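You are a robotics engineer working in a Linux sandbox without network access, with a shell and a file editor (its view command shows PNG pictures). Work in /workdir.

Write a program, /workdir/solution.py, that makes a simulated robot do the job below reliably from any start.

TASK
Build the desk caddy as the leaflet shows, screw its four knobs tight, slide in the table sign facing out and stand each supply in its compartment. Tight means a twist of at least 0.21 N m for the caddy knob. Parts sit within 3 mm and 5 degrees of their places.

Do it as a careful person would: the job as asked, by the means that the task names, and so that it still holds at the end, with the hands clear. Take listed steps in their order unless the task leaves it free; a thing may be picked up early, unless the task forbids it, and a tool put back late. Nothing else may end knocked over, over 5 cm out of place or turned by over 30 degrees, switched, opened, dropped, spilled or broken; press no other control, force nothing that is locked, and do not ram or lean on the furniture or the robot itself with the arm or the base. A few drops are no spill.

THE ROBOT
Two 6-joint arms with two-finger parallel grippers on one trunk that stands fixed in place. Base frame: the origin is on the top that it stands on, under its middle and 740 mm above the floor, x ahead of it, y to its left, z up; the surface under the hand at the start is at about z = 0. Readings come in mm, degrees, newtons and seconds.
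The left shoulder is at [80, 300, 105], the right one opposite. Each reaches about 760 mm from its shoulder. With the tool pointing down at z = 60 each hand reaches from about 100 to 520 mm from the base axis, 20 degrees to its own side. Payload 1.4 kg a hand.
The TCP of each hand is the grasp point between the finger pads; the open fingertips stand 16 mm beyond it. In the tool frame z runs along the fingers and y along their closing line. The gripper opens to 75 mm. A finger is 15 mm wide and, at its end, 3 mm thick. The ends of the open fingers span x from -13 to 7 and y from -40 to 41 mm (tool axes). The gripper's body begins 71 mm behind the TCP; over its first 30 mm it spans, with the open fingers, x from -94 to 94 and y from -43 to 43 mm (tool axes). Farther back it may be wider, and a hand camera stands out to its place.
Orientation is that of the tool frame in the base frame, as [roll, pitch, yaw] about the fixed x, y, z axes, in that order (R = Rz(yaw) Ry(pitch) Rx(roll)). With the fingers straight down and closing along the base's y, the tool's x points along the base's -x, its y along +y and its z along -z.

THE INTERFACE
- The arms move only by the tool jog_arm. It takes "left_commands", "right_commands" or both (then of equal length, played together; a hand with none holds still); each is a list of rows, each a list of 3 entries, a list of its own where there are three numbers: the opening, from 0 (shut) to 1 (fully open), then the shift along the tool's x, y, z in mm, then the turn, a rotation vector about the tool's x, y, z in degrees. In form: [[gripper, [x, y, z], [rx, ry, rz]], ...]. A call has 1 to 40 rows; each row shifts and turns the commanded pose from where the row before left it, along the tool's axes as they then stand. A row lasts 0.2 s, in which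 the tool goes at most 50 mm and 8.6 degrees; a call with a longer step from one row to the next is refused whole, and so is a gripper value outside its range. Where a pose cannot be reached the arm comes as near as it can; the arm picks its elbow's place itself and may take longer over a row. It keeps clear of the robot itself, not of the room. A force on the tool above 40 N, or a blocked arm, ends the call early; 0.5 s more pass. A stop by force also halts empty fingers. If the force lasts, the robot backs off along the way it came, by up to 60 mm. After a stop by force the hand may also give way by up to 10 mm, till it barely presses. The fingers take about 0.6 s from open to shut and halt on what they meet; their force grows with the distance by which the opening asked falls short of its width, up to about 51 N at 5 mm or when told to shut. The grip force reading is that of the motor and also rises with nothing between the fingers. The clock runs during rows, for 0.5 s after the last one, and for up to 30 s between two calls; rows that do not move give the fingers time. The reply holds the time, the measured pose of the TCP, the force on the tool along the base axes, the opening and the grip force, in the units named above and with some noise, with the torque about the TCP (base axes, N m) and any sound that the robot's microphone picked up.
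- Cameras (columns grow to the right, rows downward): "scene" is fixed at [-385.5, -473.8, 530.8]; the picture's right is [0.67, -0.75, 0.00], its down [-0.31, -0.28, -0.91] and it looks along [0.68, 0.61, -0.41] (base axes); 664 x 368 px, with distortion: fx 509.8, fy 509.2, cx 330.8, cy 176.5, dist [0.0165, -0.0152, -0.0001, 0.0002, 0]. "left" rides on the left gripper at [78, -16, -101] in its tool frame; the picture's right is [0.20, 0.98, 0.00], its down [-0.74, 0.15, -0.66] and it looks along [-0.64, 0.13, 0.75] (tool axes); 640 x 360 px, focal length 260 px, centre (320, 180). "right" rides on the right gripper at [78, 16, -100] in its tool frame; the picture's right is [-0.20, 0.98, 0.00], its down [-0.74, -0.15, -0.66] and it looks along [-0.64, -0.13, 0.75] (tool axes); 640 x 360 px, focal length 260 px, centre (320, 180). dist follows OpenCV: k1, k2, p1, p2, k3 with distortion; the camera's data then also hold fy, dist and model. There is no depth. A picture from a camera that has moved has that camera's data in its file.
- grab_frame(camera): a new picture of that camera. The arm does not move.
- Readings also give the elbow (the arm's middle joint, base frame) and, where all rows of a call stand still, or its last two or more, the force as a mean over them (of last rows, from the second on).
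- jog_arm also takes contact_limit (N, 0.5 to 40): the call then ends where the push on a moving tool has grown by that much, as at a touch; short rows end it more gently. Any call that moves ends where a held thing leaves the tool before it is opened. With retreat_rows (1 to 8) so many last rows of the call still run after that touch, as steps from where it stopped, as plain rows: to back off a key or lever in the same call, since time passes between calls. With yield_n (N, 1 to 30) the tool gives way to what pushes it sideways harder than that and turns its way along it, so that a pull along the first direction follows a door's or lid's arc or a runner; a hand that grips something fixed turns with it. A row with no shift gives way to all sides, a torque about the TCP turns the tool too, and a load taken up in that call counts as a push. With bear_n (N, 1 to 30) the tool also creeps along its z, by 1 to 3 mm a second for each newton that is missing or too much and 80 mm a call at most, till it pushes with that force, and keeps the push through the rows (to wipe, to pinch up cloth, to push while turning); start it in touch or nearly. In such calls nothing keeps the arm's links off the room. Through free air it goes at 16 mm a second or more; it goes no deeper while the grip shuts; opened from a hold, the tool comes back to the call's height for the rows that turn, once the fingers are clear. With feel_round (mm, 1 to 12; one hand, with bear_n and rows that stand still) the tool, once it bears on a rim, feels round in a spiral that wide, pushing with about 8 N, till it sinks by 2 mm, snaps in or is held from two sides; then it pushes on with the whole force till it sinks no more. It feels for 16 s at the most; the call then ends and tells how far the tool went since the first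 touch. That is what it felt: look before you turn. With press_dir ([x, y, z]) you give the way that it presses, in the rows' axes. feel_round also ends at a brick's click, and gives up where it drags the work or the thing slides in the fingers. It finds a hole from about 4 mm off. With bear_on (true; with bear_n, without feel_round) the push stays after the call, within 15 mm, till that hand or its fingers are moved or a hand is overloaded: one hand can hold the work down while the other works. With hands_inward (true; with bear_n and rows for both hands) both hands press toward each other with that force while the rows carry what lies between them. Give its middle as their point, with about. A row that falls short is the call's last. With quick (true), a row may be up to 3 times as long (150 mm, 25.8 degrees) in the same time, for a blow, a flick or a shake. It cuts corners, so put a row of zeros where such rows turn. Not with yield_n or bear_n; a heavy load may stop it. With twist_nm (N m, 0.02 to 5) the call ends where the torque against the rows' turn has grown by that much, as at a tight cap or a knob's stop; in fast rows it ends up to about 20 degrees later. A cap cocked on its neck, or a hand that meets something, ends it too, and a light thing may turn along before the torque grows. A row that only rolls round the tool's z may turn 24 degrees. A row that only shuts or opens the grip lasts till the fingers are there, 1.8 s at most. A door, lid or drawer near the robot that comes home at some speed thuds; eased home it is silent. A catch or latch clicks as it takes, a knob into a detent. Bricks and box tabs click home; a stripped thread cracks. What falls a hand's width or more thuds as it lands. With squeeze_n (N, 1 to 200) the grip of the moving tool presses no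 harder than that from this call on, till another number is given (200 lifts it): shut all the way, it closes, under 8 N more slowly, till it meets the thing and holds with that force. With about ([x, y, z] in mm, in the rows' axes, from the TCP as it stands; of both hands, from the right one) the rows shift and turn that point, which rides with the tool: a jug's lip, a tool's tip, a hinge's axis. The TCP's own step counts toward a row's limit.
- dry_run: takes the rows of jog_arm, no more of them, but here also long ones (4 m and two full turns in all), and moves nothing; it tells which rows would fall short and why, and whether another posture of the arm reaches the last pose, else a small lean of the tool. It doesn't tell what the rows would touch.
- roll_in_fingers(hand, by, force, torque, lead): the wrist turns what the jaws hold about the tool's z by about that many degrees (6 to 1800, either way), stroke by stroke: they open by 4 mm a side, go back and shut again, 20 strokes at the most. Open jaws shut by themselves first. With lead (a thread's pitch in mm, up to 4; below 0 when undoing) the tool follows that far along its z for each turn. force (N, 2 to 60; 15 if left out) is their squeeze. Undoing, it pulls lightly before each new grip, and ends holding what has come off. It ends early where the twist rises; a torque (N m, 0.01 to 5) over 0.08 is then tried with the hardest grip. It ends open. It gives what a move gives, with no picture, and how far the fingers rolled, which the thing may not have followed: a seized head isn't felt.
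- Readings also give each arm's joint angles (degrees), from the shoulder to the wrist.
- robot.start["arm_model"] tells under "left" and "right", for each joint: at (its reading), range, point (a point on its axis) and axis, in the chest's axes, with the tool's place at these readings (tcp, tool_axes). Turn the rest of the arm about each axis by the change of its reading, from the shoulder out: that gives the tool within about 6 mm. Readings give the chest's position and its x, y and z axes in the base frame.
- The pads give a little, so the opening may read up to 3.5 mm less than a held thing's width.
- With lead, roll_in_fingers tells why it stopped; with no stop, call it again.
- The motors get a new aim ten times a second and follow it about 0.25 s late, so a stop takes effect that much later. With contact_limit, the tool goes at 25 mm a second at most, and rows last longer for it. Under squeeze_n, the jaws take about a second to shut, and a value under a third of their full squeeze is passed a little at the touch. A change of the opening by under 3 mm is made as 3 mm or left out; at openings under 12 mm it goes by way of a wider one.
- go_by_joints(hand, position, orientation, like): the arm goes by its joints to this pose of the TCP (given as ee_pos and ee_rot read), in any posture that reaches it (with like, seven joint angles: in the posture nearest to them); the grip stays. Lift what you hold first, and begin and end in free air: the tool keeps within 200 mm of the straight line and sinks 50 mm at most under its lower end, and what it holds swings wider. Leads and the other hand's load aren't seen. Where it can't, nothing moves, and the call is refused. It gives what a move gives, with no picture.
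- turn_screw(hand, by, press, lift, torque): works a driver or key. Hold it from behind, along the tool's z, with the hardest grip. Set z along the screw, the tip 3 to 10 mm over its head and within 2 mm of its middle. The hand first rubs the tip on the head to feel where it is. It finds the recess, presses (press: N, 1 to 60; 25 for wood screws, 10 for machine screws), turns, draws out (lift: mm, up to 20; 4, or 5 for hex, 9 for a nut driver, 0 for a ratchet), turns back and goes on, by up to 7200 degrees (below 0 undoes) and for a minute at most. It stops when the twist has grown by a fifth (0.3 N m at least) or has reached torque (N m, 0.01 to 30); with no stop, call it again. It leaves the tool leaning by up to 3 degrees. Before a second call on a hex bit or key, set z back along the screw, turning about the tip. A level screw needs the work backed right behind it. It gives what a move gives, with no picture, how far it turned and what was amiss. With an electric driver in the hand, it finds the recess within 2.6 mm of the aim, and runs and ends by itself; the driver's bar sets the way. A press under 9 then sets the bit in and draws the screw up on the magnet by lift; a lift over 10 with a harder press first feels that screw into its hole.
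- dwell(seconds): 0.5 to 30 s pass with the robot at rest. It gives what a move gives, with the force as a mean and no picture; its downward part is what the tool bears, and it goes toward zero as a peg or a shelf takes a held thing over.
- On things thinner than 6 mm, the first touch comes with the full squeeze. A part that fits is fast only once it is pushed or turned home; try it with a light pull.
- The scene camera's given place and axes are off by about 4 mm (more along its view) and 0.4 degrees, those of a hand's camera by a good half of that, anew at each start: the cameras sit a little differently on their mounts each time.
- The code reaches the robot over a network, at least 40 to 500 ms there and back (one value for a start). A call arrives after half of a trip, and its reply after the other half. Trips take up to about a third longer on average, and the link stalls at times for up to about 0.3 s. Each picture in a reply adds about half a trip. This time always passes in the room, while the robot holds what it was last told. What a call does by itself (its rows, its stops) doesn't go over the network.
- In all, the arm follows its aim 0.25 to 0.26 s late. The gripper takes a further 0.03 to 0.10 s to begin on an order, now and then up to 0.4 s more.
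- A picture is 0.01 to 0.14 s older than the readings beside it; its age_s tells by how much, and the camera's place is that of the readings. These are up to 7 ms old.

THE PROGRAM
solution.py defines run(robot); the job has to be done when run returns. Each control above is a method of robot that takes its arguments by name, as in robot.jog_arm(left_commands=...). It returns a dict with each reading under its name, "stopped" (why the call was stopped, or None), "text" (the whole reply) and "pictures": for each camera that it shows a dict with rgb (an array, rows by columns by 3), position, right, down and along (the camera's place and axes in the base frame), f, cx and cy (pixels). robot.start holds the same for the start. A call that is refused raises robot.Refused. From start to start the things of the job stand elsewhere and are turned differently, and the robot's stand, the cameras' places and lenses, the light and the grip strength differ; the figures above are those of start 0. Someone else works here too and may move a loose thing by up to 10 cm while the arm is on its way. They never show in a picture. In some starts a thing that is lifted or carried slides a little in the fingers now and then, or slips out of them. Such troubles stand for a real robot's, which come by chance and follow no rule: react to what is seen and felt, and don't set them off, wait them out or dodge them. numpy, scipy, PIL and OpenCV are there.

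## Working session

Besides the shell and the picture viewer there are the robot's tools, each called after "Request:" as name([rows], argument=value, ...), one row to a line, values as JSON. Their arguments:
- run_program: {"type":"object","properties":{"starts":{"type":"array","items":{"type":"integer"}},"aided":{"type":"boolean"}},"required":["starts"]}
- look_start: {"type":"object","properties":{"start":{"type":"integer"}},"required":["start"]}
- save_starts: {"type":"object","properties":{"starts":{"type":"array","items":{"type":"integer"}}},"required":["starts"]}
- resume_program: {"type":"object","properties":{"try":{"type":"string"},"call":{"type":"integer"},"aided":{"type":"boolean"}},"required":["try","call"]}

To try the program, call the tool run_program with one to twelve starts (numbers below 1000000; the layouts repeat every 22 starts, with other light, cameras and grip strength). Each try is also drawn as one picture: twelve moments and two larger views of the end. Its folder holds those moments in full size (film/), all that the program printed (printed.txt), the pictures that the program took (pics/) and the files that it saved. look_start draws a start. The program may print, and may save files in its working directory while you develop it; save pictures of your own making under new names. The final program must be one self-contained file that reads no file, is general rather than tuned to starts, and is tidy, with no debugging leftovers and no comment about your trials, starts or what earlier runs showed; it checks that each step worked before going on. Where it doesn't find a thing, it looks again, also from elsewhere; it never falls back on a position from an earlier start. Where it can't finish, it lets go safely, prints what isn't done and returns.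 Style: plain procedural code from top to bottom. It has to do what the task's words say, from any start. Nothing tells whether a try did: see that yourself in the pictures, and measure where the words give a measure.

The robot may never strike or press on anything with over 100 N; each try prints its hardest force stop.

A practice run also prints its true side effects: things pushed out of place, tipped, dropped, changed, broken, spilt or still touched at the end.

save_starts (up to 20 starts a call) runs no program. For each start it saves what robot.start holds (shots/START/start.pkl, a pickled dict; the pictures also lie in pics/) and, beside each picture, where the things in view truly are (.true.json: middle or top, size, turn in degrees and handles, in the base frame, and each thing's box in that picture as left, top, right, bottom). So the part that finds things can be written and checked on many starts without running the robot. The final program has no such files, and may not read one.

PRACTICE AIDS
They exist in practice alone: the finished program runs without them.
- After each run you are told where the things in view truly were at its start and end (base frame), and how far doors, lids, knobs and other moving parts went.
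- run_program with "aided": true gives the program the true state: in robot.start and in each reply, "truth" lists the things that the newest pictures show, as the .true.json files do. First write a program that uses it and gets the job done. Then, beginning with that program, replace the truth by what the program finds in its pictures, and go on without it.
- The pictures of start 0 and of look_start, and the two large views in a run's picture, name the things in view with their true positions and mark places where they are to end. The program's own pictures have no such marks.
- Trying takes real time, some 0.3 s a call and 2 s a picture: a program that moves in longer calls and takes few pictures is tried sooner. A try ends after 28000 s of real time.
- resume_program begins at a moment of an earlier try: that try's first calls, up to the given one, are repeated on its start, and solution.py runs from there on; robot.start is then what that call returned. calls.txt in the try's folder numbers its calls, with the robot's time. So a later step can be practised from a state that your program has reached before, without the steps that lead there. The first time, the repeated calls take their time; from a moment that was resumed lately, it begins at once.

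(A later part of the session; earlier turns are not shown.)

```bash
cd /workdir && cat src/i_skills.py
```

```text
# ---------------------------------------------------------------- taking and letting go

AT_GRASP = [2.2, 2.2, 2.2, 2, 2, 2.5]


def shows(job, view, thing, span):
    """Fits a standing thing to this view, looking wider if need be; tells whether it is there."""
    return locate(job, view, thing, span, 6) or locate(job, view, thing, 48, 3)


def see(job, view, thing, span=6):
    if not shows(job, view, thing, span):
        thing["state"] = "lost"
        raise RuntimeError(f"the {thing['name']} is not where it was")


def see_held(job, view):
    thing = job["held"][view["hand"]]
    if not locate_in_hand(job, view, thing):
        raise RuntimeError(f"the {thing['name']} does not sit in the fingers as it should")


def reach_round(job, hand, thing, grasp, part):
    """Brings the open fingers to this grasp, guided by the camera; gives up if the thing stands otherwise than planned."""
    planned, lags = thing["pose"], []
    before = backed_off(job, hand, planned @ grasp, part["standoff"])
    short = inv(planned) @ backed_off(job, hand, planned @ grasp, SHORT)
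    if job["opening"][hand] > part["opening"] + 10:
        set_opening(job, hand, part["opening"], rest=3)
    job["opening"][hand] = part["opening"]
    travel(job, hand, joints_to_reach(job, hand, before))
    for attempt in range(8):
        view = look(job, hand)
        see(job, view, thing, 6 if attempt else 28)
        at = thing["pose"] @ grasp
        if not is_near(planned, thing["pose"], 10):
            move_straight(job, hand, before)
            return False
        way = joints_to_reach(job, hand, np.array([thing["pose"] @ short, at, drawn_up(job, hand, at, thing)]))
        if not attempt and not would_follow(job, hand, way):
            job["failed at"][hand].append(way[1])
            return False
        miss = offset(thing["pose"] @ short, view["tool"])
        note("reach miss", miss)
        if (np.abs(miss) < np.array([1.8, 1.5, 4, 1.3, 1.3, 1.3]) * (1 + attempt / 8)).all():
            move_straight(job, hand, at @ inv(view["tool"]) @ true_pose(job, hand, job["aim"][hand]), 8, 3)
            if settle(job, hand, at, AT_GRASP):
                return True
            break
        approach(job, hand, thing["pose"] @ short, lags, -8 * at[:3, Z])
    raise RuntimeError(f"the hand does not settle over the {thing['name']}")


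def shut_on(job, hand, thickness, squeeze=200):
    """Shuts the fingers; tells whether they hold something of this thickness."""
    set_opening(job, hand, 0, rest=6, squeeze_n=squeeze)
    width = job["reading"][hand + "_gripper_width"]
    note("width", width, thickness)
    return max(1.2, thickness - 4) < width < thickness + 2.5


def take(job, hand, thing, grasp):
    """Picks up a standing thing, unless the hand has it already; tells whether it stood and is held as planned."""
    if job["held"][hand]:
        return True
    if not reach_round(job, hand, thing, grasp, thing):
        return False
    view, planned = look(job, hand), thing["pose"]
    locate(job, view, thing, 6, 6)
    note("at grasp", offset(thing["pose"] @ grasp, view["tool"]))
    if not is_near(planned, thing["pose"], 12):
        raise RuntimeError(f"the {thing['name']} stands otherwise than it seemed")
    gently = askew(thing, grasp) > 3 and not thing["rack"]
    if not shut_on(job, hand, thing["thickness"] + askew(thing, grasp) / 6, 10 if gently else thing["squeeze"]):
        raise RuntimeError(f"the fingers missed the {thing['name']}")
    grip = flat_grip(flattened(thing, grasp), inv(thing["pose"]) @ view["tool"])
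    thing.update({"state": "held", "grip": grip, "flat grip": grip, "fits": [], "taken at": thing["pose"], "tries": 0})
    job["held"][hand] = thing
    start = true_pose(job, hand, job["aim"][hand])
    move_straight(job, hand, eased(job, hand, raised(start, LIFT), start[Z, 3], -1), 8)
    move_straight(job, hand, drawn_up(job, hand, start, thing), 8, squeeze_n=thing["squeeze"])
    see_held(job, look(job, hand))
    if is_near(grip, thing["grip"], 4):
        thing["taken at"] = view["tool"] @ thing["grip"]
    return is_near(grip, thing["grip"], 8)


def note_sag(job, hand):
    """Notes how far the free hand hangs under its aim."""
    job["sag"] = -held_up(job, hand)


def open_up(job, hand, thickness):
    """Takes the push off and opens the fingers a little."""
    carry_on(job, hand, [0, 0, held_up(job, hand) + job["sag"]])
    set_opening(job, hand, thickness + WAY_OUT, rest=3)


def let_go(job, hand):
    thing = job["held"][hand]
    open_up(job, hand, thing["thickness"])
    job["held"][hand], thing["state"] = None, "lost"
    carry_on(job, hand, [0, 0, 45], mm=12)


def touch_down(job, hand, height):
    """Lowers the held thing by this height and on till the table bears it."""
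    for step in (height + 5, 3, 3, 3):
        carry_on(job, hand, [0, 0, -step], mm=4)
        if held_up(job, hand) + job["sag"] > 2.5:
            return


def set_down(job, hand, spot):
    """Puts the held thing on the table, or back in its rack."""
    thing, lags = job["held"][hand], []
    travel(job, hand, joints_to_reach(job, hand, raised(spot, 40) @ inv(thing["grip"])))
    for _ in range(3):
        see_held(job, look(job, hand))
        approach(job, hand, raised(spot, 12 + 6 * thing["rack"]) @ inv(thing["grip"]), lags, [0, 0, 10])
    note_sag(job, hand)
    if not thing["rack"]:
        touch_down(job, hand, (true_pose(job, hand) @ thing["grip"] - spot)[Z, 3])
    elif not slide_down(job, hand, inv(job["caddy"]["pose"]) @ spot, 18, 0, 5):
        thing["taken at"] = thing["taken at"] @ upright(*job["random"].normal(0, [2.5, 1.5]))
        raise RuntimeError(f"the {thing['name']} does not go back into its rack")
    let_go(job, hand)
    thing.update(state="loose", pose=spot, rest=thing["rests"][int(spot[Z, Z] < 0.5)])
    see(job, look(job, hand), thing, 12)


def relay(job, hand, thing, grasp, spot):
    if take(job, hand, thing, grasp):
        set_down(job, hand, spot)


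def slide_caddy(job, hand, part, grasp, goal):
    """Slides and turns the caddy on the table by one of its parts."""
    caddy = job["caddy"]
    if not reach_round(job, hand, caddy, grasp, part):
        return
    note_sag(job, hand)
    shut_on(job, hand, part["thickness"])
    path, aim = slide_path(caddy["pose"], goal), true_pose(job, hand, job["aim"][hand])
    drive(job, hand, joints_to_reach(job, hand, path @ inv(caddy["pose"]) @ aim))
    caddy["pose"] = levelled(true_pose(job, hand) @ inv(grasp), np.eye(4))
    open_up(job, hand, part["thickness"])
    carry_on(job, hand, [0, 0, 50], mm=12)
    see(job, look(job, hand), caddy, 16)


# ---------------------------------------------------------------- putting things into the caddy

SEARCH = [(0, 0), (0, 0), (0, 0.8), (0, -0.8), (0.8, 0), (-0.8, 0), (0.8, 1.4), (-0.8, -1.4)]


def from_seat(job, hand, seat, q=None):
    """How far the held thing is from its seat in the caddy, along and about the seat's axes."""
    return offset(job["caddy"]["pose"] @ seat, true_pose(job, hand, q) @ job["held"][hand]["grip"])


def line_up(job, hand, place, lags):
    """Brings the held thing to this place over the caddy, guided by the camera."""
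    thing, caddy = job["held"][hand], job["caddy"]
    for attempt in range(10):
        approach(job, hand, caddy["pose"] @ place @ inv(thing["grip"]), lags, [0, 0, 10])
        view = look(job, hand)
        see(job, view, caddy)
        see_held(job, view)
        miss = from_seat(job, hand, place)
        note("line up miss", miss)
        if (np.abs(miss) < np.array([0.9, 0.8, 2.5, 0.9, 0.9, 0.7 if has_heading(thing) else 9]) * (1 + attempt / 6)).all():
            return note_sag(job, hand)
    raise RuntimeError(f"the {thing['name']} does not settle over its seat")


def lower_to(job, hand, seat, height):
    """Leads the held thing toward this height over its seat; tells how high it has come to rest."""
    carry_on(job, hand, [0, 0, height - from_seat(job, hand, seat, job["aim"][hand])[Z] + job["sag"]], mm=4)
    note("lower", height, from_seat(job, hand, seat), job["reading"][hand + "_wrist_force"])
    return from_seat(job, hand, seat)[Z]


def jiggle(job, hand, seat, size):
    """Shifts and turns the held thing a little each way, to free it from an edge."""
    frame, start = job["caddy"]["pose"] @ seat, true_pose(job, hand, job["aim"][hand])
    steps = size * np.array([(1, 0, 0), (0, 1, 0.4), (-1, 0, 0), (0, -1, -0.4),
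                             (0.7, 0.7, -0.4), (-0.7, -0.7, 0.4), (0.3, 0.3, 0), (0, 0, 0)])
    drive(job, hand, joints_to_reach(job, hand, np.array([frame @ upright(x, y, 0, yaw) @ inv(frame) @ start for x, y, yaw in steps])))
    note("jiggle", from_seat(job, hand, seat))
    return from_seat(job, hand, seat)[Z]


def slide_down(job, hand, seat, start, end, slack):
    """Leads the held thing down between two heights, freeing it where it catches; tells whether it got there."""
    for height in np.linspace(start, end, int((start - end) / 9) + 2)[1:]:
        reached = lower_to(job, hand, seat, height - 3 * (height == end))
        allowed = height + (slack if height == end else max(slack, 3.5))
        for size in (1.3, 2.5, 4):
            if reached > allowed:
                reached = jiggle(job, hand, seat, size)
        if reached > allowed:
            return False
    return True


def enter_level(job, hand, seat, lags, _):
    entry = job["held"][hand]["entry"]
    line_up(job, hand, raised(seat, entry + 3), lags)
    return lower_to(job, hand, seat, entry - 7) < entry - 3.5


def enter_by_corner(job, hand, seat, lags, end):
    """Dips one corner of a plate into its groove, pushes it home there and brings the other corner down."""
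    plate = job["held"][hand]
    half, mouth = plate["model"]["bounds"][1][X], raised(seat, plate["entry"])

    def place(x, y, z, slant, yaw):
        tilt = end * slant * np.degrees(np.arcsin(4 / half))
        return mouth @ pose([end * (half + x), y, z], spin(Z, yaw) @ spin(Y, tilt)) @ pose([-end * half, 0, 0])

    def postures(keys):
        return joints_to_reach(job, hand, job["caddy"]["pose"] @ np.array([place(*key) for key in keys]) @ inv(plate["grip"]))

    def lead(*keys):
        """Leads the plate through these places; tells the heights of its two corners over the mouth."""
        steps = [k for a, b in zip(keys, keys[1:]) for k in np.linspace(a, b, int(np.abs(np.subtract(a, b)).max() / 1.5) + 3)[1:]]
        drive(job, hand, postures(steps) + usual_lag(lags))
        corners = apply(inv(job["caddy"]["pose"] @ mouth) @ true_pose(job, hand) @ plate["grip"], np.outer([end, -end], [half, 0, 0]))
        note("corners", corners[0, X] * end - half, corners[:, Y], corners[:, Z], job["reading"][hand + "_wrist_force"])
        return corners[:, Z]

    room, other_room = (joint_room(postures([(0, 0, z, slant, 0) for z in (-6, 13)])).min() for slant in (1, -1))
    if room < min(other_room, 3):
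        end = -end
    over, dipped, level = (-1.8, 0, 3, 1, 0), (-1.8, 0, -5.5, 1, 0), (2.5, 0, -6, 0, 0)
    line_up(job, hand, place(*over), lags)
    if lead(over, dipped)[0] > -3 and lead(dipped, (-1.8, 3, -5.5, 1, 0), (-1.8, -3, -5.5, 1, 0), dipped)[0] > -3:
        return False
    if lead(dipped, (3, 0, -6, 1, 0), level).max() > -3:
        lead(level, (2.5, 0, -6, 0, 2.2), (2.5, 0, -6, 0, -2.2), level)
    return lead(level, (0, 0, -9, 0, 0)).max() < -3.5


def insert(job, hand, seat):
    """Feels for the mouth of the seat and slides the held thing in."""
    thing, lags = job["held"][hand], []
    for attempt, (x, y) in enumerate(SEARCH):
        enter = enter_by_corner if thing["rack"] else enter_level
        if (enter(job, hand, seat @ upright(x, y), lags, (-1) ** attempt)
                and slide_down(job, hand, seat, thing["entry"] - 9, thing["release"], thing["slack"] * (1 + attempt / 4.5))):
            return
        lower_to(job, hand, seat, thing["entry"] + 12)
    raise RuntimeError(f"the {thing['name']} does not go in")


def is_seated(job, view, thing, place):
    """Tells whether the view shows the thing at this place in the caddy."""
    expected = job["caddy"]["pose"] @ place
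    bodies = [dict(thing, pose=expected)] + scene(job, view, dict(thing, pose=expected))[1:]
    share = fit(view, bodies, [1, 1, 4, 1, 1, 1 if has_heading(thing) else 1e-3], stages=ROUGH_TO_FINE[1:])
    miss = offset(expected, bodies[0]["pose"])
    note("seated", thing["name"], share, colour_share(view, bodies), miss)
    return share > 0.3 and colour_match(view, bodies, share) > 0.3 and np.abs(miss).max() < 4.5


def check_seated(job, hand, thing, place):
    """Looks whether the thing that was let go sits at this place in the caddy, also from other sides."""
    view = look(job, hand)
    for _ in range(3):
        if shows(job, view, job["caddy"], 12) and is_seated(job, view, thing, place):
            return
        view, = look_over(job, hand, apply(job["caddy"]["pose"], CADDY_OUTLINE), 1, [view]) or [view]
    raise RuntimeError(f"the {thing['name']} does not sit in its seat")


def build_in(job, thing, seat, state):
    thing.update(state=state, seat=seat)
    job["caddy"]["model"] = joined([(BASE, np.eye(4))] + [(t["model"], t["seat"]) for t in job["things"] if is_in(t)])


def build(job, hand, thing, grasp, seat):
    """Takes a thing, puts it into its seat and checks that it is there."""
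    caddy, threaded = job["caddy"], bool(thing["swing"])
    if not take(job, hand, thing, grasp):
        return
    planned, grip = caddy["pose"], thing["grip"]
    travel(job, hand, joints_to_reach(job, hand, waiting_poses(job, hand, thing, planned @ seat @ inv(grip))[0]))
    view = look(job, hand)
    see(job, view, caddy, 16)
    see_held(job, view)
    if not (is_near(planned, caddy["pose"], 15) and is_near(grip, thing["grip"], 8)):
        return
    checkpoint(job, "over the seat " + thing["name"])
    thing["tries"] += 1
    move_straight(job, hand, waiting_poses(job, hand, thing, caddy["pose"] @ seat @ inv(thing["grip"]))[1], 15)
    (start_thread if threaded else insert)(job, hand, seat)
    let_go(job, hand)
    check_seated(job, hand, thing, raised(seat, THREAD * threaded))
    build_in(job, thing, seat, "started" if threaded else "built")


# ---------------------------------------------------------------- screwing the knobs

THREAD, PULL, FREE_TURNS, MOST_TURNS = 6.0, 11, 5.6, 9
IDLE_TWIST, SNUG, TIGHT, JAMMED = 0.08, 0.12, 0.29, 0.7
AT_KNOB = [2.2, 2.2, 1.5, 2, 2, 4]


def twist_on(job, hand):
    return job["reading"][hand + "_moment"][Z]


def turn_round(job, hand, start, angles, force=0, middle=np.zeros(3), **options):
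    """Turns the aim from start through these clockwise angles round a point of the tool; tells whether a twist ended that."""
    axis = pose(apply(start, middle))
    path = pressing(job, hand, axis @ pose(R=spin(Z, -angles)) @ inv(axis) @ start, force)
    allowed = np.minimum.accumulate(may_take(hand, path, job["reading"][hand + "_gripper_width"], 2, 4))
    if allowed.mean() < 0.5:
        raise RuntimeError("the hand has no room to turn the knob")
    return drive(job, hand, path[allowed], **options)


def angles_up_to(degrees, step):
    return np.linspace(0, degrees, int(degrees / step + 1.99))


def comes_along(job, hand, seat):
    """Pulls lightly at the held knob; tells whether the caddy rises with it, or at least is not seen to stay."""
    caddy, knob = job["caddy"], job["held"][hand]
    for pull in (PULL, 2 * PULL):
        lower_to(job, hand, seat, THREAD + pull)
        view, fits = look(job, hand), []
        for rise in (0, pull / 2):
            seen = dict(caddy, pose=raised(caddy["pose"], rise))
            share = fit(view, [seen] + scene(job, view, caddy)[1:], [4, 4, 8, 3, 3, 3])
            fits.append((share, offset(seen["pose"] @ seat, knob["pose"])[Z]))
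        note("pull", np.array(fits).ravel())
        if max(fits)[0] < 0.45 or max(fits)[1] < THREAD + pull / 2:
            return True
    return False


def start_thread(job, hand, seat):
    """Sets the knob on its stud, gives it a first turn and tries whether the thread has caught."""
    knob = job["held"][hand]
    line_up(job, hand, raised(seat, knob["entry"] + 4), [])
    lower_to(job, hand, seat, THREAD - 4)
    jiggle(job, hand, seat, 1.8)
    knob.update(state="threaded", seat=seat, turned=-knob["swing"][-1], idle=[IDLE_TWIST], twists=[0], pulls=0)
    turn_round(job, hand, true_pose(job, hand, job["aim"][hand]), angles_up_to(knob["turned"], STROKE_STEP)[1:], middle=knob["grip"][:3, 3])
    if not comes_along(job, hand, seat):
        knob["state"] = "held"
        raise RuntimeError("the knob's thread has not caught")
    lower_to(job, hand, seat, THREAD - 1)


def is_tight(knob):
    """Whether the knob has borne enough twist; a little less will do once it has been pulled at several times."""
    twists = sorted(knob["twists"])
    return max(np.mean(twists[-3:]), twists[-1] - 0.06) > TIGHT - 0.02 * np.clip(knob["pulls"] - 2, 0, 2)


def pull_tight(job, hand, knob, start):
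    """Turns a snug knob on in small steps and notes the twist beyond that of idle turning; tells whether it is snug indeed."""
    idle = max(IDLE_TWIST, np.median(knob["idle"]))
    for step in range(10):
        turn_round(job, hand, start, 3.5 * (step + np.array([0, 0.5, 1])), min(15 + knob["pulls"], PRESS))
        knob["twists"].append(twist_on(job, hand) - idle)
        if is_tight(knob):
            break
    note("PULLED", np.array(knob["twists"][-step - 1:]), idle)
    snug = max(knob["twists"][-step - 1:]) > SNUG
    knob["pulls"] += snug
    return snug


def tighten(job, hand, knob, grasps):
    """Turns a knob through these grasps, stroke by stroke, till it is snug, and then pulls it tight."""
    caddy, stroke, snug = job["caddy"], STROKE_STEP * (len(grasps) - 1), knob["pulls"] > 0
    if not reach_round(job, hand, caddy, grasps[0], knob):
        return
    while settle(job, hand, caddy["pose"] @ grasps[0], AT_KNOB):
        if knob["turned"] > MOST_TURNS * 360:
            knob["turned"] -= 720
            raise RuntimeError("the knob does not come tight")
        if not shut_on(job, hand, knob["thickness"]):
            build_in(job, knob, None, "lost")
            raise RuntimeError("the knob is not on its stud")
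        start = true_pose(job, hand, job["aim"][hand])
        if snug:
            snug = pull_tight(job, hand, knob, start)
        elif knob["turned"] + stroke < FREE_TURNS * 360:
            snug = turn_round(job, hand, start, angles_up_to(stroke, 3 * STROKE_STEP), 4, quick=True, twist_nm=JAMMED)
            knob["idle"].append(twist_on(job, hand))
        else:
            turn_round(job, hand, start, np.zeros(1), 11)
            snug = turn_round(job, hand, start, angles_up_to(stroke, STROKE_STEP)[1:], 11, twist_nm=SNUG)
        angle = wrap(yaw_of(start @ inv(true_pose(job, hand))) - 150) + 150
        knob["turned"] += max(30, angle)
        move_straight(job, hand, turned(start, -angle), 12, 8, rest=0)
        job["opening"][hand] = knob["thickness"] + WAY_BACK
        if is_tight(knob):
            knob["state"] = "built"
            drive(job, hand, [], rest=3)
            break
        back = np.r_[[angle] * 3, np.linspace(angle, 0, int(abs(angle) / 22) + 2)]
        drive(job, hand, joints_to_reach(job, hand, raised(turned(start, -back), 1)), quick=True)
        see(job, look(job, hand), caddy, 12)
    carry_on(job, hand, [0, 0, 45], mm=12)
    see(job, look(job, hand), caddy, 12)
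```

```bash
cd /workdir && cat src/h_planning.py src/bb_kinds.py
```

```text
# ---------------------------------------------------------------- choosing hand, grasp and seat

EASY, HARDEST = 2.7, 14
WAY_OUT, WAY_BACK, SHORT, LIFT, STROKE_STEP, PRESS = 12, 28, 22, 18, 7.0, 17
CADDY_OUTLINE = np.array([(x, y, 8) for x in range(-70, 71, 20) for y in range(-70, 71, 20) if 70 in (abs(x), abs(y))], float)


def supposing(job, thing, **changes):
    """The job as it would be with the thing changed so, and that thing."""
    moved = dict(thing, **changes)
    things = [moved if t is thing else t for t in job["things"]]
    return dict(job, things=things, caddy=things[0]), moved


def tilt_of(tools):
    return np.degrees(np.arccos(np.clip(-tools[..., Z, Z], -1, 1)))


def failures_near(job, hand, q, degrees):
    """For each row of postures, how many of the earlier mishaps were this near to one of them."""
    return sum((np.abs(q - failed).max(2).min(1) < degrees for failed in job["failed at"][hand]), np.zeros(len(q)))


def forget_failures(job):
    job["failed at"] = {hand: [] for hand in SIDE}


def strain(job, hand, tools, width, ignore=None):
    """For each row of tool poses, how near it comes to the joints' limits, to things and to earlier mishaps; infinite if too near."""
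    q = joints_to_reach(job, hand, tools)
    room, gap, failures = joint_room(q).min(1), np.zeros(len(q)), failures_near(job, hand, q, 7)
    within = (room > 1) & (failures < 3)
    if within.any():
        gaps, heights = clearance(job, hand, q[within].reshape(-1, 6), width, ignore=ignore)
        gap[within] = np.minimum(gaps, 4 * heights).reshape(within.sum(), -1).min(1)
    chance = job["random"].uniform(0, min(job["troubles"], 4) / 2, len(q))
    near_limits = 1.5 * ramp(room, 16, 3) + 2 * ramp(room, 4, 1)
    near_things = (1 + job["troubles"]) * ramp(gap, 7 + min(job["troubles"], 4), 0)
    return np.where(gap > 0, near_limits + near_things + tilt_of(tools[:, 0]) / 50 + 2 * failures + chance, np.inf)


def eased(job, hand, tools, drop=0, room=6):
    """These tool poses, pitched about a point this far under the fingers where a joint would have less than this room."""
    pivot = -(np.expand_dims(drop, -1) * tools[..., Z, :3])[..., None, :]
    options = tools[..., None, :, :] @ pose(pivot, spin(Y, np.array([0, 4, -4, 8, -8, 12, -12, 16, -16, 21, -21.0]))) @ pose(-pivot)
    best = np.minimum(joint_room(joints_to_reach(job, hand, options)), room).argmax(-1)
    return np.take_along_axis(options, best[..., None, None, None], -3)[..., 0, :, :]


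def backed_off(job, hand, at, distance, drop=0):
    """Tool poses back from these along the fingers, and more upward where the camera hangs low under the hand."""
    upward = ramp(-at[..., Z, X], 0.55, 0.95)
    return eased(job, hand, at @ pose(-distance * np.stack([upward, 0 * upward, 1 - upward / 2], -1)), drop)


def drawn_up(job, hand, at, thing):
    """Tool poses after a thing is lifted and drawn back, away from the arm's root; one from a rack is only pitched about its foot."""
    out = (thing["pose"][:3, 3] - arm_root(hand)) * [1, 1, 0]
    away = pose(out / 4 * ramp(np.linalg.norm(out), 120, 90))
    return backed_off(job, hand, away @ raised(at, LIFT), 12, at[..., Z, 3] * thing["rack"])


def strain_to_take(job, hand, thing, grasps):
    at = thing["pose"] @ grasps
    before = backed_off(job, hand, at, thing["standoff"])
    eyes = (before @ job["mount"][hand])[:, None, :3, 3]
    sight_lines = eyes + np.linspace(0.3, 1, 20)[:, None] * (apply(thing["pose"], thing["marks"][0]) - eyes)
    hidden = ramp(gap_to_things(dict(job, racks=[]), sight_lines, np.zeros(20), thing), 12, 0)
    tools = np.stack([at, before, backed_off(job, hand, at, SHORT + 5), drawn_up(job, hand, at, thing)], 1)
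    lever = np.abs(grasps[:, Z, 3] - thing["marks"][0, Z]) * np.hypot(*thing["pose"][:2, Z])
    cost = strain(supposing(job, thing, margin=-3)[0], hand, tools, thing["opening"])
    return cost + hidden + askew(thing, grasps) / 8 + lever / 15


def waiting_poses(job, hand, thing, seated):
    """Tool poses over those with a thing in its seat: one where it is clear of the caddy's contents and may lean, one near the rim."""
    floor = thing["seats"][0][Z, 3]
    height = max(thing["entry"] + 20, job["caddy"]["model"]["bounds"][1][Z] + 10 - floor)
    return eased(job, hand, raised(seated, height), seated[..., Z, 3] - floor), raised(seated, thing["entry"] + 16)


def strain_to_seat(job, hand, thing, seats, grasps):
    """The strain for each seat with each grasp; the camera should see much of the caddy from over the seat."""
    tools, which = np.unique((seats[:, None] @ flattened(thing, grasps)).reshape(-1, 4, 4).round(5), axis=0, return_inverse=True)
    at, caddy = job["caddy"]["pose"] @ raised(tools, thing["release"]), job["caddy"]["pose"]
    over, near = waiting_poses(job, hand, thing, caddy @ tools)
    swung = [turned(raised(at, 25 * (n % 2)), angle) for n, angle in enumerate(thing["swing"] + thing["swing"][-1:])]
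    cost = strain(job, hand, np.stack([at, over, near] + swung, 1), thing["thickness"] + WAY_OUT)
    cost += ramp(np.linalg.norm(at[:, :2, 3] - arm_root(hand)[:2], axis=1), 380, 560)
    seen = sight_of(over @ job["mount"][hand], open_view(job, hand, thing["thickness"]), apply(caddy, CADDY_OUTLINE)) > 0
    cost += 2 * ramp(seen.mean(1), 0.5, 0.15) + np.where((tilt_of(at) > thing["steepest"]) | (seen.mean(1) < 0.15), np.inf, 0)
    return cost[which].reshape(len(seats), -1)


def is_in(thing):
    return thing["state"] in ("started", "built")


def free_seats(job, thing):
    taken = [t["seat"][:3, 3] for t in job["things"] if is_in(t) and t["name"] == thing["name"]]
    return np.array([s for s in thing["seats"] if all(np.linalg.norm(s[:3, 3] - place) > 20 for place in taken)])


def way_to_take(job, hand, thing, grasps):
    """The hand, the thing, those of the grasps by which it can take the thing, and their strain.

    The grasp in which a thing is held counts as the harder the more often it has failed.
    """
    if job["held"][hand]:
        return hand, thing, inv(thing["grip"])[None], np.full(1, 2.0 * thing["tries"])
    cost = strain_to_take(job, hand, thing, grasps)
    return hand, thing, grasps[np.isfinite(cost)], cost[np.isfinite(cost)]


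def ways_to_take(job, things, grasps="grasps"):
    """The ways in which the hands can take one of the things, the easiest first; a thing that is held goes before all."""
    pairs = [(hand, held) for hand, held in job["held"].items() if held] or [(hand, t) for hand in job["hands"] for t in things]
    ways = [way_to_take(job, hand, thing, thing[grasps]) for hand, thing in pairs]
    return sorted([way for way in ways if len(way[3])], key=lambda way: way[3].min())


def strain_left(job, thing):
    """How hard the last thing will be if it comes after this one, since the nearly full caddy has hardly a handle to slide it by."""
    left = [t for t in job["things"][1:] if not is_in(t) and t["name"] != thing["name"]]
    if len(left) != 1:
        return 0
    there = supposing(job, thing, state="loose", pose=job["caddy"]["pose"] @ thing["seats"][0], margin=0)[0]
    return np.clip(min(strain_to_seat(there, hand, left[0], left[0]["seats"], left[0]["grasps"]).min() for hand in job["hands"]) - 3, 0, 6)


def best_way(job, ways):
    """The least strain with which a thing can be built in, and the hand, thing, grasp and seat for it."""
    best = (np.inf,)
    for hand, thing, grasps, taking in ways:
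        if taking.min(initial=np.inf) < best[0]:
            seats = free_seats(job, thing)
            cost = taking + strain_to_seat(job, hand, thing, seats, grasps)
            cost += strain_left(job, thing) if cost.min() < best[0] else 0
            seat, grasp = np.unravel_index(cost.argmin(), cost.shape)
            if cost.min() < best[0]:
                best = (cost.min(), hand, thing, grasps[grasp], seats[seat])
    return best


def gap_on_table(job, points, ignore):
    """For each row of points near the table, the least gap to things, fixtures and whatever else lies about."""
    radii = np.zeros(points.shape[1])
    clutter = job["clutter"].query(points[..., :2])[0].min(1)
    return np.minimum.reduce([gap_to_things(job, points, radii, ignore), gap_to_fixtures(job, points, radii), clutter,
                              gap_to_balls(points, radii, COLUMN_BALLS[:, :3], COLUMN_BALLS[:, 3] + 25)])


def slide_path(start, goal):
    """Poses by which the caddy slides and turns from start to goal, both included."""
    shift, turn = (goal - start)[:3, 3], wrap(yaw_of(goal) - yaw_of(start))
    shares = np.linspace(0, 1, int(max(np.linalg.norm(shift) / 8, abs(turn) / 4)) + 2)
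    return pose(shares[:, None] * shift) @ turned(start, shares * turn)


def free_handles(job):
    """The hands and parts by which the caddy can be taken, with the grasps and their strain."""
    for hand in [hand for hand in job["hands"] if not job["held"][hand]]:
        for part in [t for t in job["things"] if t["state"] == "built" and len(t["handles"])]:
            grasps = part["seat"] @ part["handles"]
            at = job["caddy"]["pose"] @ grasps
            cost = strain(job, hand, np.stack([at, backed_off(job, hand, at, part["standoff"])], 1), part["opening"])
            if np.isfinite(cost).any():
                yield hand, part, grasps[np.isfinite(cost)], cost[np.isfinite(cost)]


def best_handle(job, handles, goal):
    """The least strain with which the caddy can be slid to the goal, and the hand, part and grasp for it."""
    caddy, best = job["caddy"], (np.inf,)
    path = slide_path(caddy["pose"], goal)
    gaps = gap_on_table(job, apply(path, CADDY_OUTLINE), caddy)
    if gaps.min() < min(10, gaps[0] - 1):
        return best
    for hand, part, grasps, taking in handles:
        along = np.concatenate([path[::3], [goal, raised(goal, 50)]]) @ grasps[:, None]
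        cost = taking + strain(job, hand, along, part["opening"], caddy)
        if cost.min() < best[0]:
            best = (cost.min(), hand, part, grasps[cost.argmin()])
    return best


def best_slide(job, strain_there, limit, least=0.0):
    """The best new pose for the caddy if, with the trouble of getting there, it makes a strain less than the limit."""
    caddy, handles, best = job["caddy"], list(free_handles(job)), None
    goals = shifted(caddy["pose"], 70, 35, range(-150, 151, 30 if limit < HARDEST / 2 else 15))
    steps = offset(caddy["pose"], goals)
    trouble = 1 + np.linalg.norm(steps[:, :2], axis=1) / 50 + np.abs(steps[:, 5]) / 120
    for n in np.argsort(trouble)[1:]:
        if trouble[n] + least > limit:
            break
        handle = best_handle(job, handles, goals[n])
        if np.isfinite(handle[0]):
            cost = trouble[n] + handle[0] / 3 + strain_there(supposing(job, caddy, pose=goals[n])[0])
            if cost < limit:
                limit, best = cost - 0.3, handle[1:] + (goals[n],)
    return limit, best


def strain_with_relay(job, things):
    """The least strain with which one of the things can be taken and, in another grasp if need be, built in."""
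    for _, thing, _, taking in ways_to_take(job, things)[:1]:
        grasps = thing["grasps"]
        return taking.min() + best_way(job, [(hand, thing, grasps, np.zeros(len(grasps))) for hand in job["hands"]])[0]
    return np.inf


def free_spots(job, thing, count, lying=False):
    """Poses for the thing: in its rack, or on bare parts of the table, drawn by chance."""
    if thing["rack"]:
        return turned(levelled(thing["taken at"], thing["rest"]), [0, 180])
    places = job["random"].uniform([40, -750, 0], [400, 750, 0], (40 * count, 3))
    places = places[gap_on_table(job, places[:, None] + [0, 0, 15], thing) > 55 + 30 * lying][:count]
    return pose(places, spin(Z, job["random"].uniform(0, 360, len(places)))) @ centred(thing, thing["rests"][lying])


def best_relay(job, ways, strain_there, limit, lying=False):
    """The best spot to put a thing on if, with the trouble of getting it there, that makes a strain less than the limit."""
    best = None
    for hand, thing, grasps, taking in [way for way in ways if job["held"][way[0]] or not way[1]["rack"]][:2]:
        spots = free_spots(job, thing, 300, lying)
        for spot in spots[np.argsort(np.linalg.norm((spots - job["caddy"]["pose"])[:, :2, 3], axis=1))[:150]]:
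            there, moved = supposing(dict(job, held=dict.fromkeys(SIDE)), thing, pose=spot)
            bringing = 2 + taking * (not job["held"][hand]) + strain_to_take(there, hand, moved, flattened(thing, grasps))
            if bringing.min() + 0.5 < limit:
                cost = bringing.min() + strain_there(there, moved)
                if cost < limit:
                    limit, best = cost - 0.3, (hand, thing, grasps[bringing.argmin()], spot)
    return limit, best


def strain_to_go_on(job, thing):
    return strain_with_relay(job, [thing])


def may_take(hand, q, width, room, gap):
    """Whether these postures keep this room to the joints' limits and this gap to the robot's own zones."""
    return (joint_room(q) > room) & (gap_to_zones(hand, q, width) > gap)


def best_stroke(job, knob):
    """The strain of the longest clockwise stroke round a knob on its stud, and the hand, knob and grasps along it."""
    grasps, strokes = turned(raised(knob["seat"] @ knob["grasps"][0], 1), np.arange(360, -360, -STROKE_STEP)), []
    tools = job["caddy"]["pose"] @ grasps
    for hand in job["hands"]:
        free = np.isfinite(strain(job, hand, np.stack([tools, raised(tools, knob["standoff"])], 1), knob["opening"]))
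        for force, width, room in ((0, knob["thickness"] + WAY_BACK, 9), (PRESS, knob["thickness"], 4)):
            q = pressing(job, hand, tools, force)
            free &= may_take(hand, q, width, room, 9) & (failures_near(job, hand, q[:, None], 12) == 0)
        strokes += [(50 / len(grasps[stretch]) + 0.4 * (hand != job["at work"]), hand, knob, grasps[stretch])
                    for stretch in ndimage.find_objects(ndimage.label(free)[0]) if len(grasps[stretch]) > 7]
    return min(strokes, key=lambda stroke: stroke[0], default=(np.inf,))


def tightening_plans(job, knobs):
    """Plans toward tightening the first of the knobs, the best last."""
    limit, *stroke = best_stroke(job, knobs[0])
    slide = best_slide(job, lambda there: best_stroke(there, knobs[0])[0], min(limit, HARDEST), 2)[1] if limit > 5 else None
    return [(tighten, stroke), (slide_caddy, slide)]


def easier_plans(job, ways, limit):
    """Plans to slide the caddy or to stand a thing elsewhere after which it is built in with less strain, the best last."""
    def after_slide(there):
        return best_way(there, [way_to_take(there, *way[:3]) for way in ways[:2]])[0]

    def after_relay(there, moved):
        return best_way(there, ways_to_take(there, [moved]))[0]

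    limit, slide = best_slide(job, after_slide, limit, ways[0][3].min())
    return [(slide_caddy, slide), (relay, best_relay(job, ways, after_relay, limit)[1])]


def clearing_plans(job, things):
    """Plans to get the caddy or a neighbour out of the way to one of the things, the best last."""
    def afterwards(there, *_):
        return strain_with_relay(there, things)

    neighbours = [t for t in standing_things(job)[1:] if t["name"] != things[0]["name"]
                  and np.linalg.norm((t["pose"] - things[0]["pose"])[:2, 3]) < 160]
    limit, slide = best_slide(job, afterwards, min(afterwards(job), HARDEST) + job["troubles"], 3)
    return [(slide_caddy, slide), (relay, best_relay(job, ways_to_take(job, neighbours), afterwards, limit)[1])]


def building_plans(job, things):
    """Plans toward building in one of the things, the best last."""
    ways = ways_to_take(job, things)
    limit, *way = best_way(job, ways)
    note("direct", things[0]["name"], limit)
    return [(build, way)] + (easier_plans(job, ways, min(limit, HARDEST)) if ways and limit > EASY else [])


def turning_plans(job, things):
    """A plan to lay one of the things that lies on its side where it can be stood up."""
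    ways = [way for way in ways_to_take(job, things, "overhand") if is_lying(way[1])]
    return [(relay, best_relay(job, ways, strain_to_go_on, HARDEST + 6, lying=True)[1])]


def thinning_plans(job, things):
    """A plan to stand what is nearest to the caddy or to the first of the things farther off."""
    def distance(thing):
        return min(np.linalg.norm(apply(t["pose"], middle)[:2] - thing["pose"][:2, 3]) - size
                   for t, middle, size in ((job["caddy"], np.zeros(3), 70), (things[0], things[0]["marks"][0], 0)))

    neighbours = [t for t in standing_things(job)[1:] if t is not things[0] and distance(t) < 130]
    ways = sorted(ways_to_take(job, neighbours), key=lambda way: distance(way[1]))
    return [(relay, best_relay(job, ways, lambda _, moved: 0 if distance(moved) > 130 else np.inf, HARDEST + 6)[1])]


def choose(job, things):
    """What to do next toward building in one of these things: a function and its arguments.

    Any other thing that a hand holds or that lies on the base is stood on the table first.
    Where there is no plan, postures that failed are allowed again and the things are now and then looked for anew.
    """
    started = [t for t in things if t["state"] == "started"]
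    on_base = [t for t in standing_things(job) if is_lying(t) and grounded(job, apply(t["pose"], t["marks"]))[:, Z].any()]
    strays = [way for way in ways_to_take(job, on_base) if all(way[1] is not t for t in things)]
    if strays:
        planners = [lambda *_: [(relay, best_relay(job, strays, strain_to_go_on, HARDEST)[1])]]
    else:
        planners = [tightening_plans] if started else [building_plans, clearing_plans, turning_plans]
    for planner in planners + [thinning_plans] * (job["troubles"] > 2):
        for action, plan in reversed(planner(job, started or things)):
            if plan:
                note("choice", planner.__name__, action.__name__, plan[0], plan[1]["name"], *((tilt_of(plan[2]), plan[3][:3, 3], yaw_of(plan[3] @ inv(plan[1]["rest"]))) if len(plan) > 3 else [len(plan[2])]))
                return action, plan
    forget_failures(job)
    for thing in things:
        if thing["state"] == "loose" and job["troubles"] % 4 == 1:
            thing["state"] = "lost"
    raise RuntimeError(f"no hand can get on with the {things[0]['name']}")
# ---------------------------------------------------------------- the parts and supplies

def grasp_at(point, yaw=0, tilt=0, back=0):
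    """The tool's pose in a thing's frame, with the middle of the pads at this point or back from it."""
    return pose(point, spin(Z, yaw) @ spin(Y, -tilt) @ DOWN) @ pose([2, 0, -back])


def grasps_round(height, step, tilts=(-55, -45, -30, -15, 0, 15, 30, 45, 55, 62)):
    return [grasp_at([0, 0, height], yaw, tilt, 9 * (abs(tilt) > 40)) for yaw in range(0, 360, step) for tilt in tilts]


def leaning(grasps, degrees):
    """The grasps with the hand leaning out of the pads' plane, about the fingertips."""
    tips, across = pose((grasps @ [0, 0, 12, 1])[..., :3]), np.cross([0, 0, 1], grasps[..., :3, Y])
    return tips @ pose(R=Rotation.from_rotvec(across * np.expand_dims(degrees, -1), degrees=True).as_matrix()) @ inv(tips) @ grasps


def is_round(thing):
    return len(thing["model"]["low"]) == 0


def flattened(thing, grasps):
    """The grasps as they are once the thing has turned to lie flat between the pads."""
    grasps = leaning(grasps, np.degrees(np.arcsin(grasps[..., Z, Y])))
    turn = 0.0 if is_round(thing) else wrap(np.degrees(np.arctan2(grasps[..., Y, Y], grasps[..., X, Y])), 90)
    return pose(R=spin(Z, -turn)) @ grasps


def askew(thing, grasps):
    """By how many degrees the thing has to turn between the closing pads."""
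    return np.degrees(np.linalg.norm((grasps - flattened(thing, grasps))[..., :3, Y], axis=-1))


def grasps_across(height, xs=(0,), y=0, centred=False, tilts=(10, 20, 30)):
    """Grasps by the faces of a plate; a centred one has the fingers' broad part in the middle, not their pads."""
    return [upright(x, y, 0, yaw) @ grasp_at([(0.32 * tilt - 9.9) * centred, 0, height], 0, tilt)
            for x in xs for yaw in (0, 180) for tilt in (tilts if centred else (-15, 0, *tilts))]


def kind(name, model, marks, grasps, thickness, seats, entry, count=1, look_alike=1,
         rack=False, topples=False, handles=(), squeeze=200, steepest=35, swing=(), release=0, slack=1.8, margin=0, way_in=20):
    """What is known about one kind of thing.

    marks are points inside it, and look_alike counts the turns at which it looks much the same.
    It is found standing, in a rack or by itself, or, if it topples, also on its side, to be turned by an overhand grasp.
    seats are its places in the caddy; it begins to go in at entry above them and is let go within slack of release.
    There the hand may tilt by steepest and must be able to turn by swing.
    handles are grasps by which it can move the caddy once it is built in.
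    A hand that passes it keeps off by margin more than usual; one that takes it comes opened by way_in more than it is thick.
    """
    rests = [pose([0, 0, RACK_FLOOR * rack])] + [pose([0, 0, thickness / 2], spin(Y, 90))] * topples
    return dict(name=name, model=model, marks=np.array(marks, float), colours=set(model["colours"]) - {OTHER},
                grasps=np.array(grasps), overhand=np.array(grasps_round(marks[0][Z] - 5, 180, (-104, -90, -76, 76, 90, 104))),
                thickness=thickness, opening=thickness + way_in, seats=np.array(seats), entry=entry, count=count,
                signs=np.zeros(look_alike), rack=rack, rests=rests, handles=np.array(handles),
                squeeze=squeeze, steepest=steepest, swing=swing, release=release, slack=slack, margin=margin,
                standoff=model["bounds"][1][Z] - grasps[0][Z, 3] + 42)


def centred(thing, rest):
    """The thing resting so, with its first mark over the origin."""
    return pose(apply(rest, thing["marks"][0]) * [-1, -1, 0]) @ rest


def rack_of(plate):
    """The part of a rack in which this plate stands."""
    reach = plate["model"]["bounds"][1][X] + 8
    return dict(model=make_model([(-reach, reach, -14, 14, -RACK_FLOOR, 13, BROWN)], step=20), pose=plate["pose"], margin=0)


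def plate_marks(middle=44):
    return [(0, 0, middle)] + [(x, 0, z) for x in (-40, -15, 15, 40) for z in (36, 52)]


def wall_kind(name, colour, turn, grasps):
    handles = grasps_across(56, (-24, 24), centred=True, tilts=(0, 5, 10, 20, 30, 38)) if colour != RED else ()
    return kind(name + " wall", WALL[colour], plate_marks(), grasps, 8.8, [upright(0, 0, 0, turn) @ upright(0, -STUD, FLOOR)],
                62.6, look_alike=2, rack=True, handles=handles)


def supply_kind(name, model, colour, height, x, y):
    return kind(name, model, [(0, 0, z) for z in (55, 20, 32, 44, 98)],
                grasps_round(height, 15) + grasps_round(56, 180, (-62, -55, -45, 45, 55, 62)),
                2 * model["cylinders"][:, 2].max(), [upright(x, y, FLOOR, turn) for turn in range(0, 360, 15)], 62,
                topples=True, squeeze=15, slack=6, margin=5) | {"colours": {colour}}


RACK_FLOOR = 5.0
RACK_MARKS = [(x, y, 4) for x in (-22, 0, 22) for y in (-8, 8)]
POSTS = [kind("post", POST, [(0, 0, z) for z in (45, 30, 56)] + [(x, y, 50) for x in (-8, 8) for y in (-8, 8)],
              grasps_round(56, 90) + [grasp_at([0, 0, 59], yaw + turn, tilt, back) for yaw in range(0, 360, 90) for turn in (0, -12, 12)
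                                      for tilt, back in ((-30, 13), (-35, 13), (-40, 13), (30, 4), (50, 4), (58, 4))],
              24, [upright(x, y, POCKET_FLOOR, 90 * k) for k, (x, y) in enumerate(CORNERS)], 73.5,
              count=4, look_alike=4, topples=True, handles=grasps_round(56, 90, (-30, -15, 0, 15, 30, 45)))]
WALLS = [wall_kind("red", RED, 0, grasps_across(53.5, y=2.2, centred=True))] + [
    wall_kind(name, colour, turn, grasps_across(46, y=2.2)) for name, colour, turn in
    (("yellow", YELLOW, 90), ("green", GREEN, 180), ("blue", BLUE, 270))]
LOWERS = [kind("lower divider", LOWER, plate_marks(24), grasps_across(44), 4,
               [upright(0, 0, FLOOR, turn) for turn in (0, 180)], 62, rack=True)]
UPPERS = [kind("upper divider", UPPER, plate_marks(), grasps_across(50, (-25, 25), centred=True), 4,
               [upright(0, 0, FLOOR, turn) for turn in (90, 270)], 62, rack=True)]
KNOBS = [kind("knob", KNOB, [(0, 0, 8)] + [(x, y, 7) for x in (-6, 6) for y in (-6, 6)],
              [grasp_at([0, 0, height], yaw, tilt, 12) @ pose([-2, 0, 0]) for yaw in range(0, 360, 15)
               for tilt, height in ((0, 8), (20, 8), (40, 8), (-20, 9), (-30, 10), (-40, 11))], 27.6,
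              [upright(x, y, RIM + 0.6, turn) for x, y in CORNERS for turn in range(0, 360, 15)], 7.4,
              count=4, steepest=5, swing=(-25, -50, -75, -100))]
SIGNS = [kind("table sign", SIGN, [(x, 0, z) for x in (0, -17, 17) for z in (42, 28)],
              [grasp_at([0, 0, 34], yaw, tilt, 17) @ pose([-4, 0, 0]) for yaw in (0, 180) for tilt in (-15, 0, 15, 30)]
              + [leaning(upright(0, 0, 0, yaw) @ grasp_at([x, 0, z], 0, tilt, 16), lean) for x, z in ((0, 41), (10, 41), (18, 42))
                 for yaw in (0, 180) for tilt in (-22, -28, -34, -39) for lean in (-9, -6, 0, 6, 9)], 3,
              [upright(0, -58.45, 38)], 34.3, look_alike=2, rack=True, steepest=42, release=4, way_in=9)]
SUPPLIES = [supply_kind("glue bottle", BOTTLE, TEAL, 82, 25, 25),
            supply_kind("crayon tube", CRAYONS, ORANGE, 88, -25, -25),
            supply_kind("glue stick", STICK, PURPLE, 95, 25, -25),
            supply_kind("pencil tube", PENCILS, BLACK, 98, -25, 25)]
STEPS = [POSTS, WALLS, LOWERS, UPPERS, KNOBS, SIGNS] + [[supply] for supply in SUPPLIES]
KINDS = SUPPLIES + WALLS + UPPERS + LOWERS + SIGNS + POSTS + KNOBS
```

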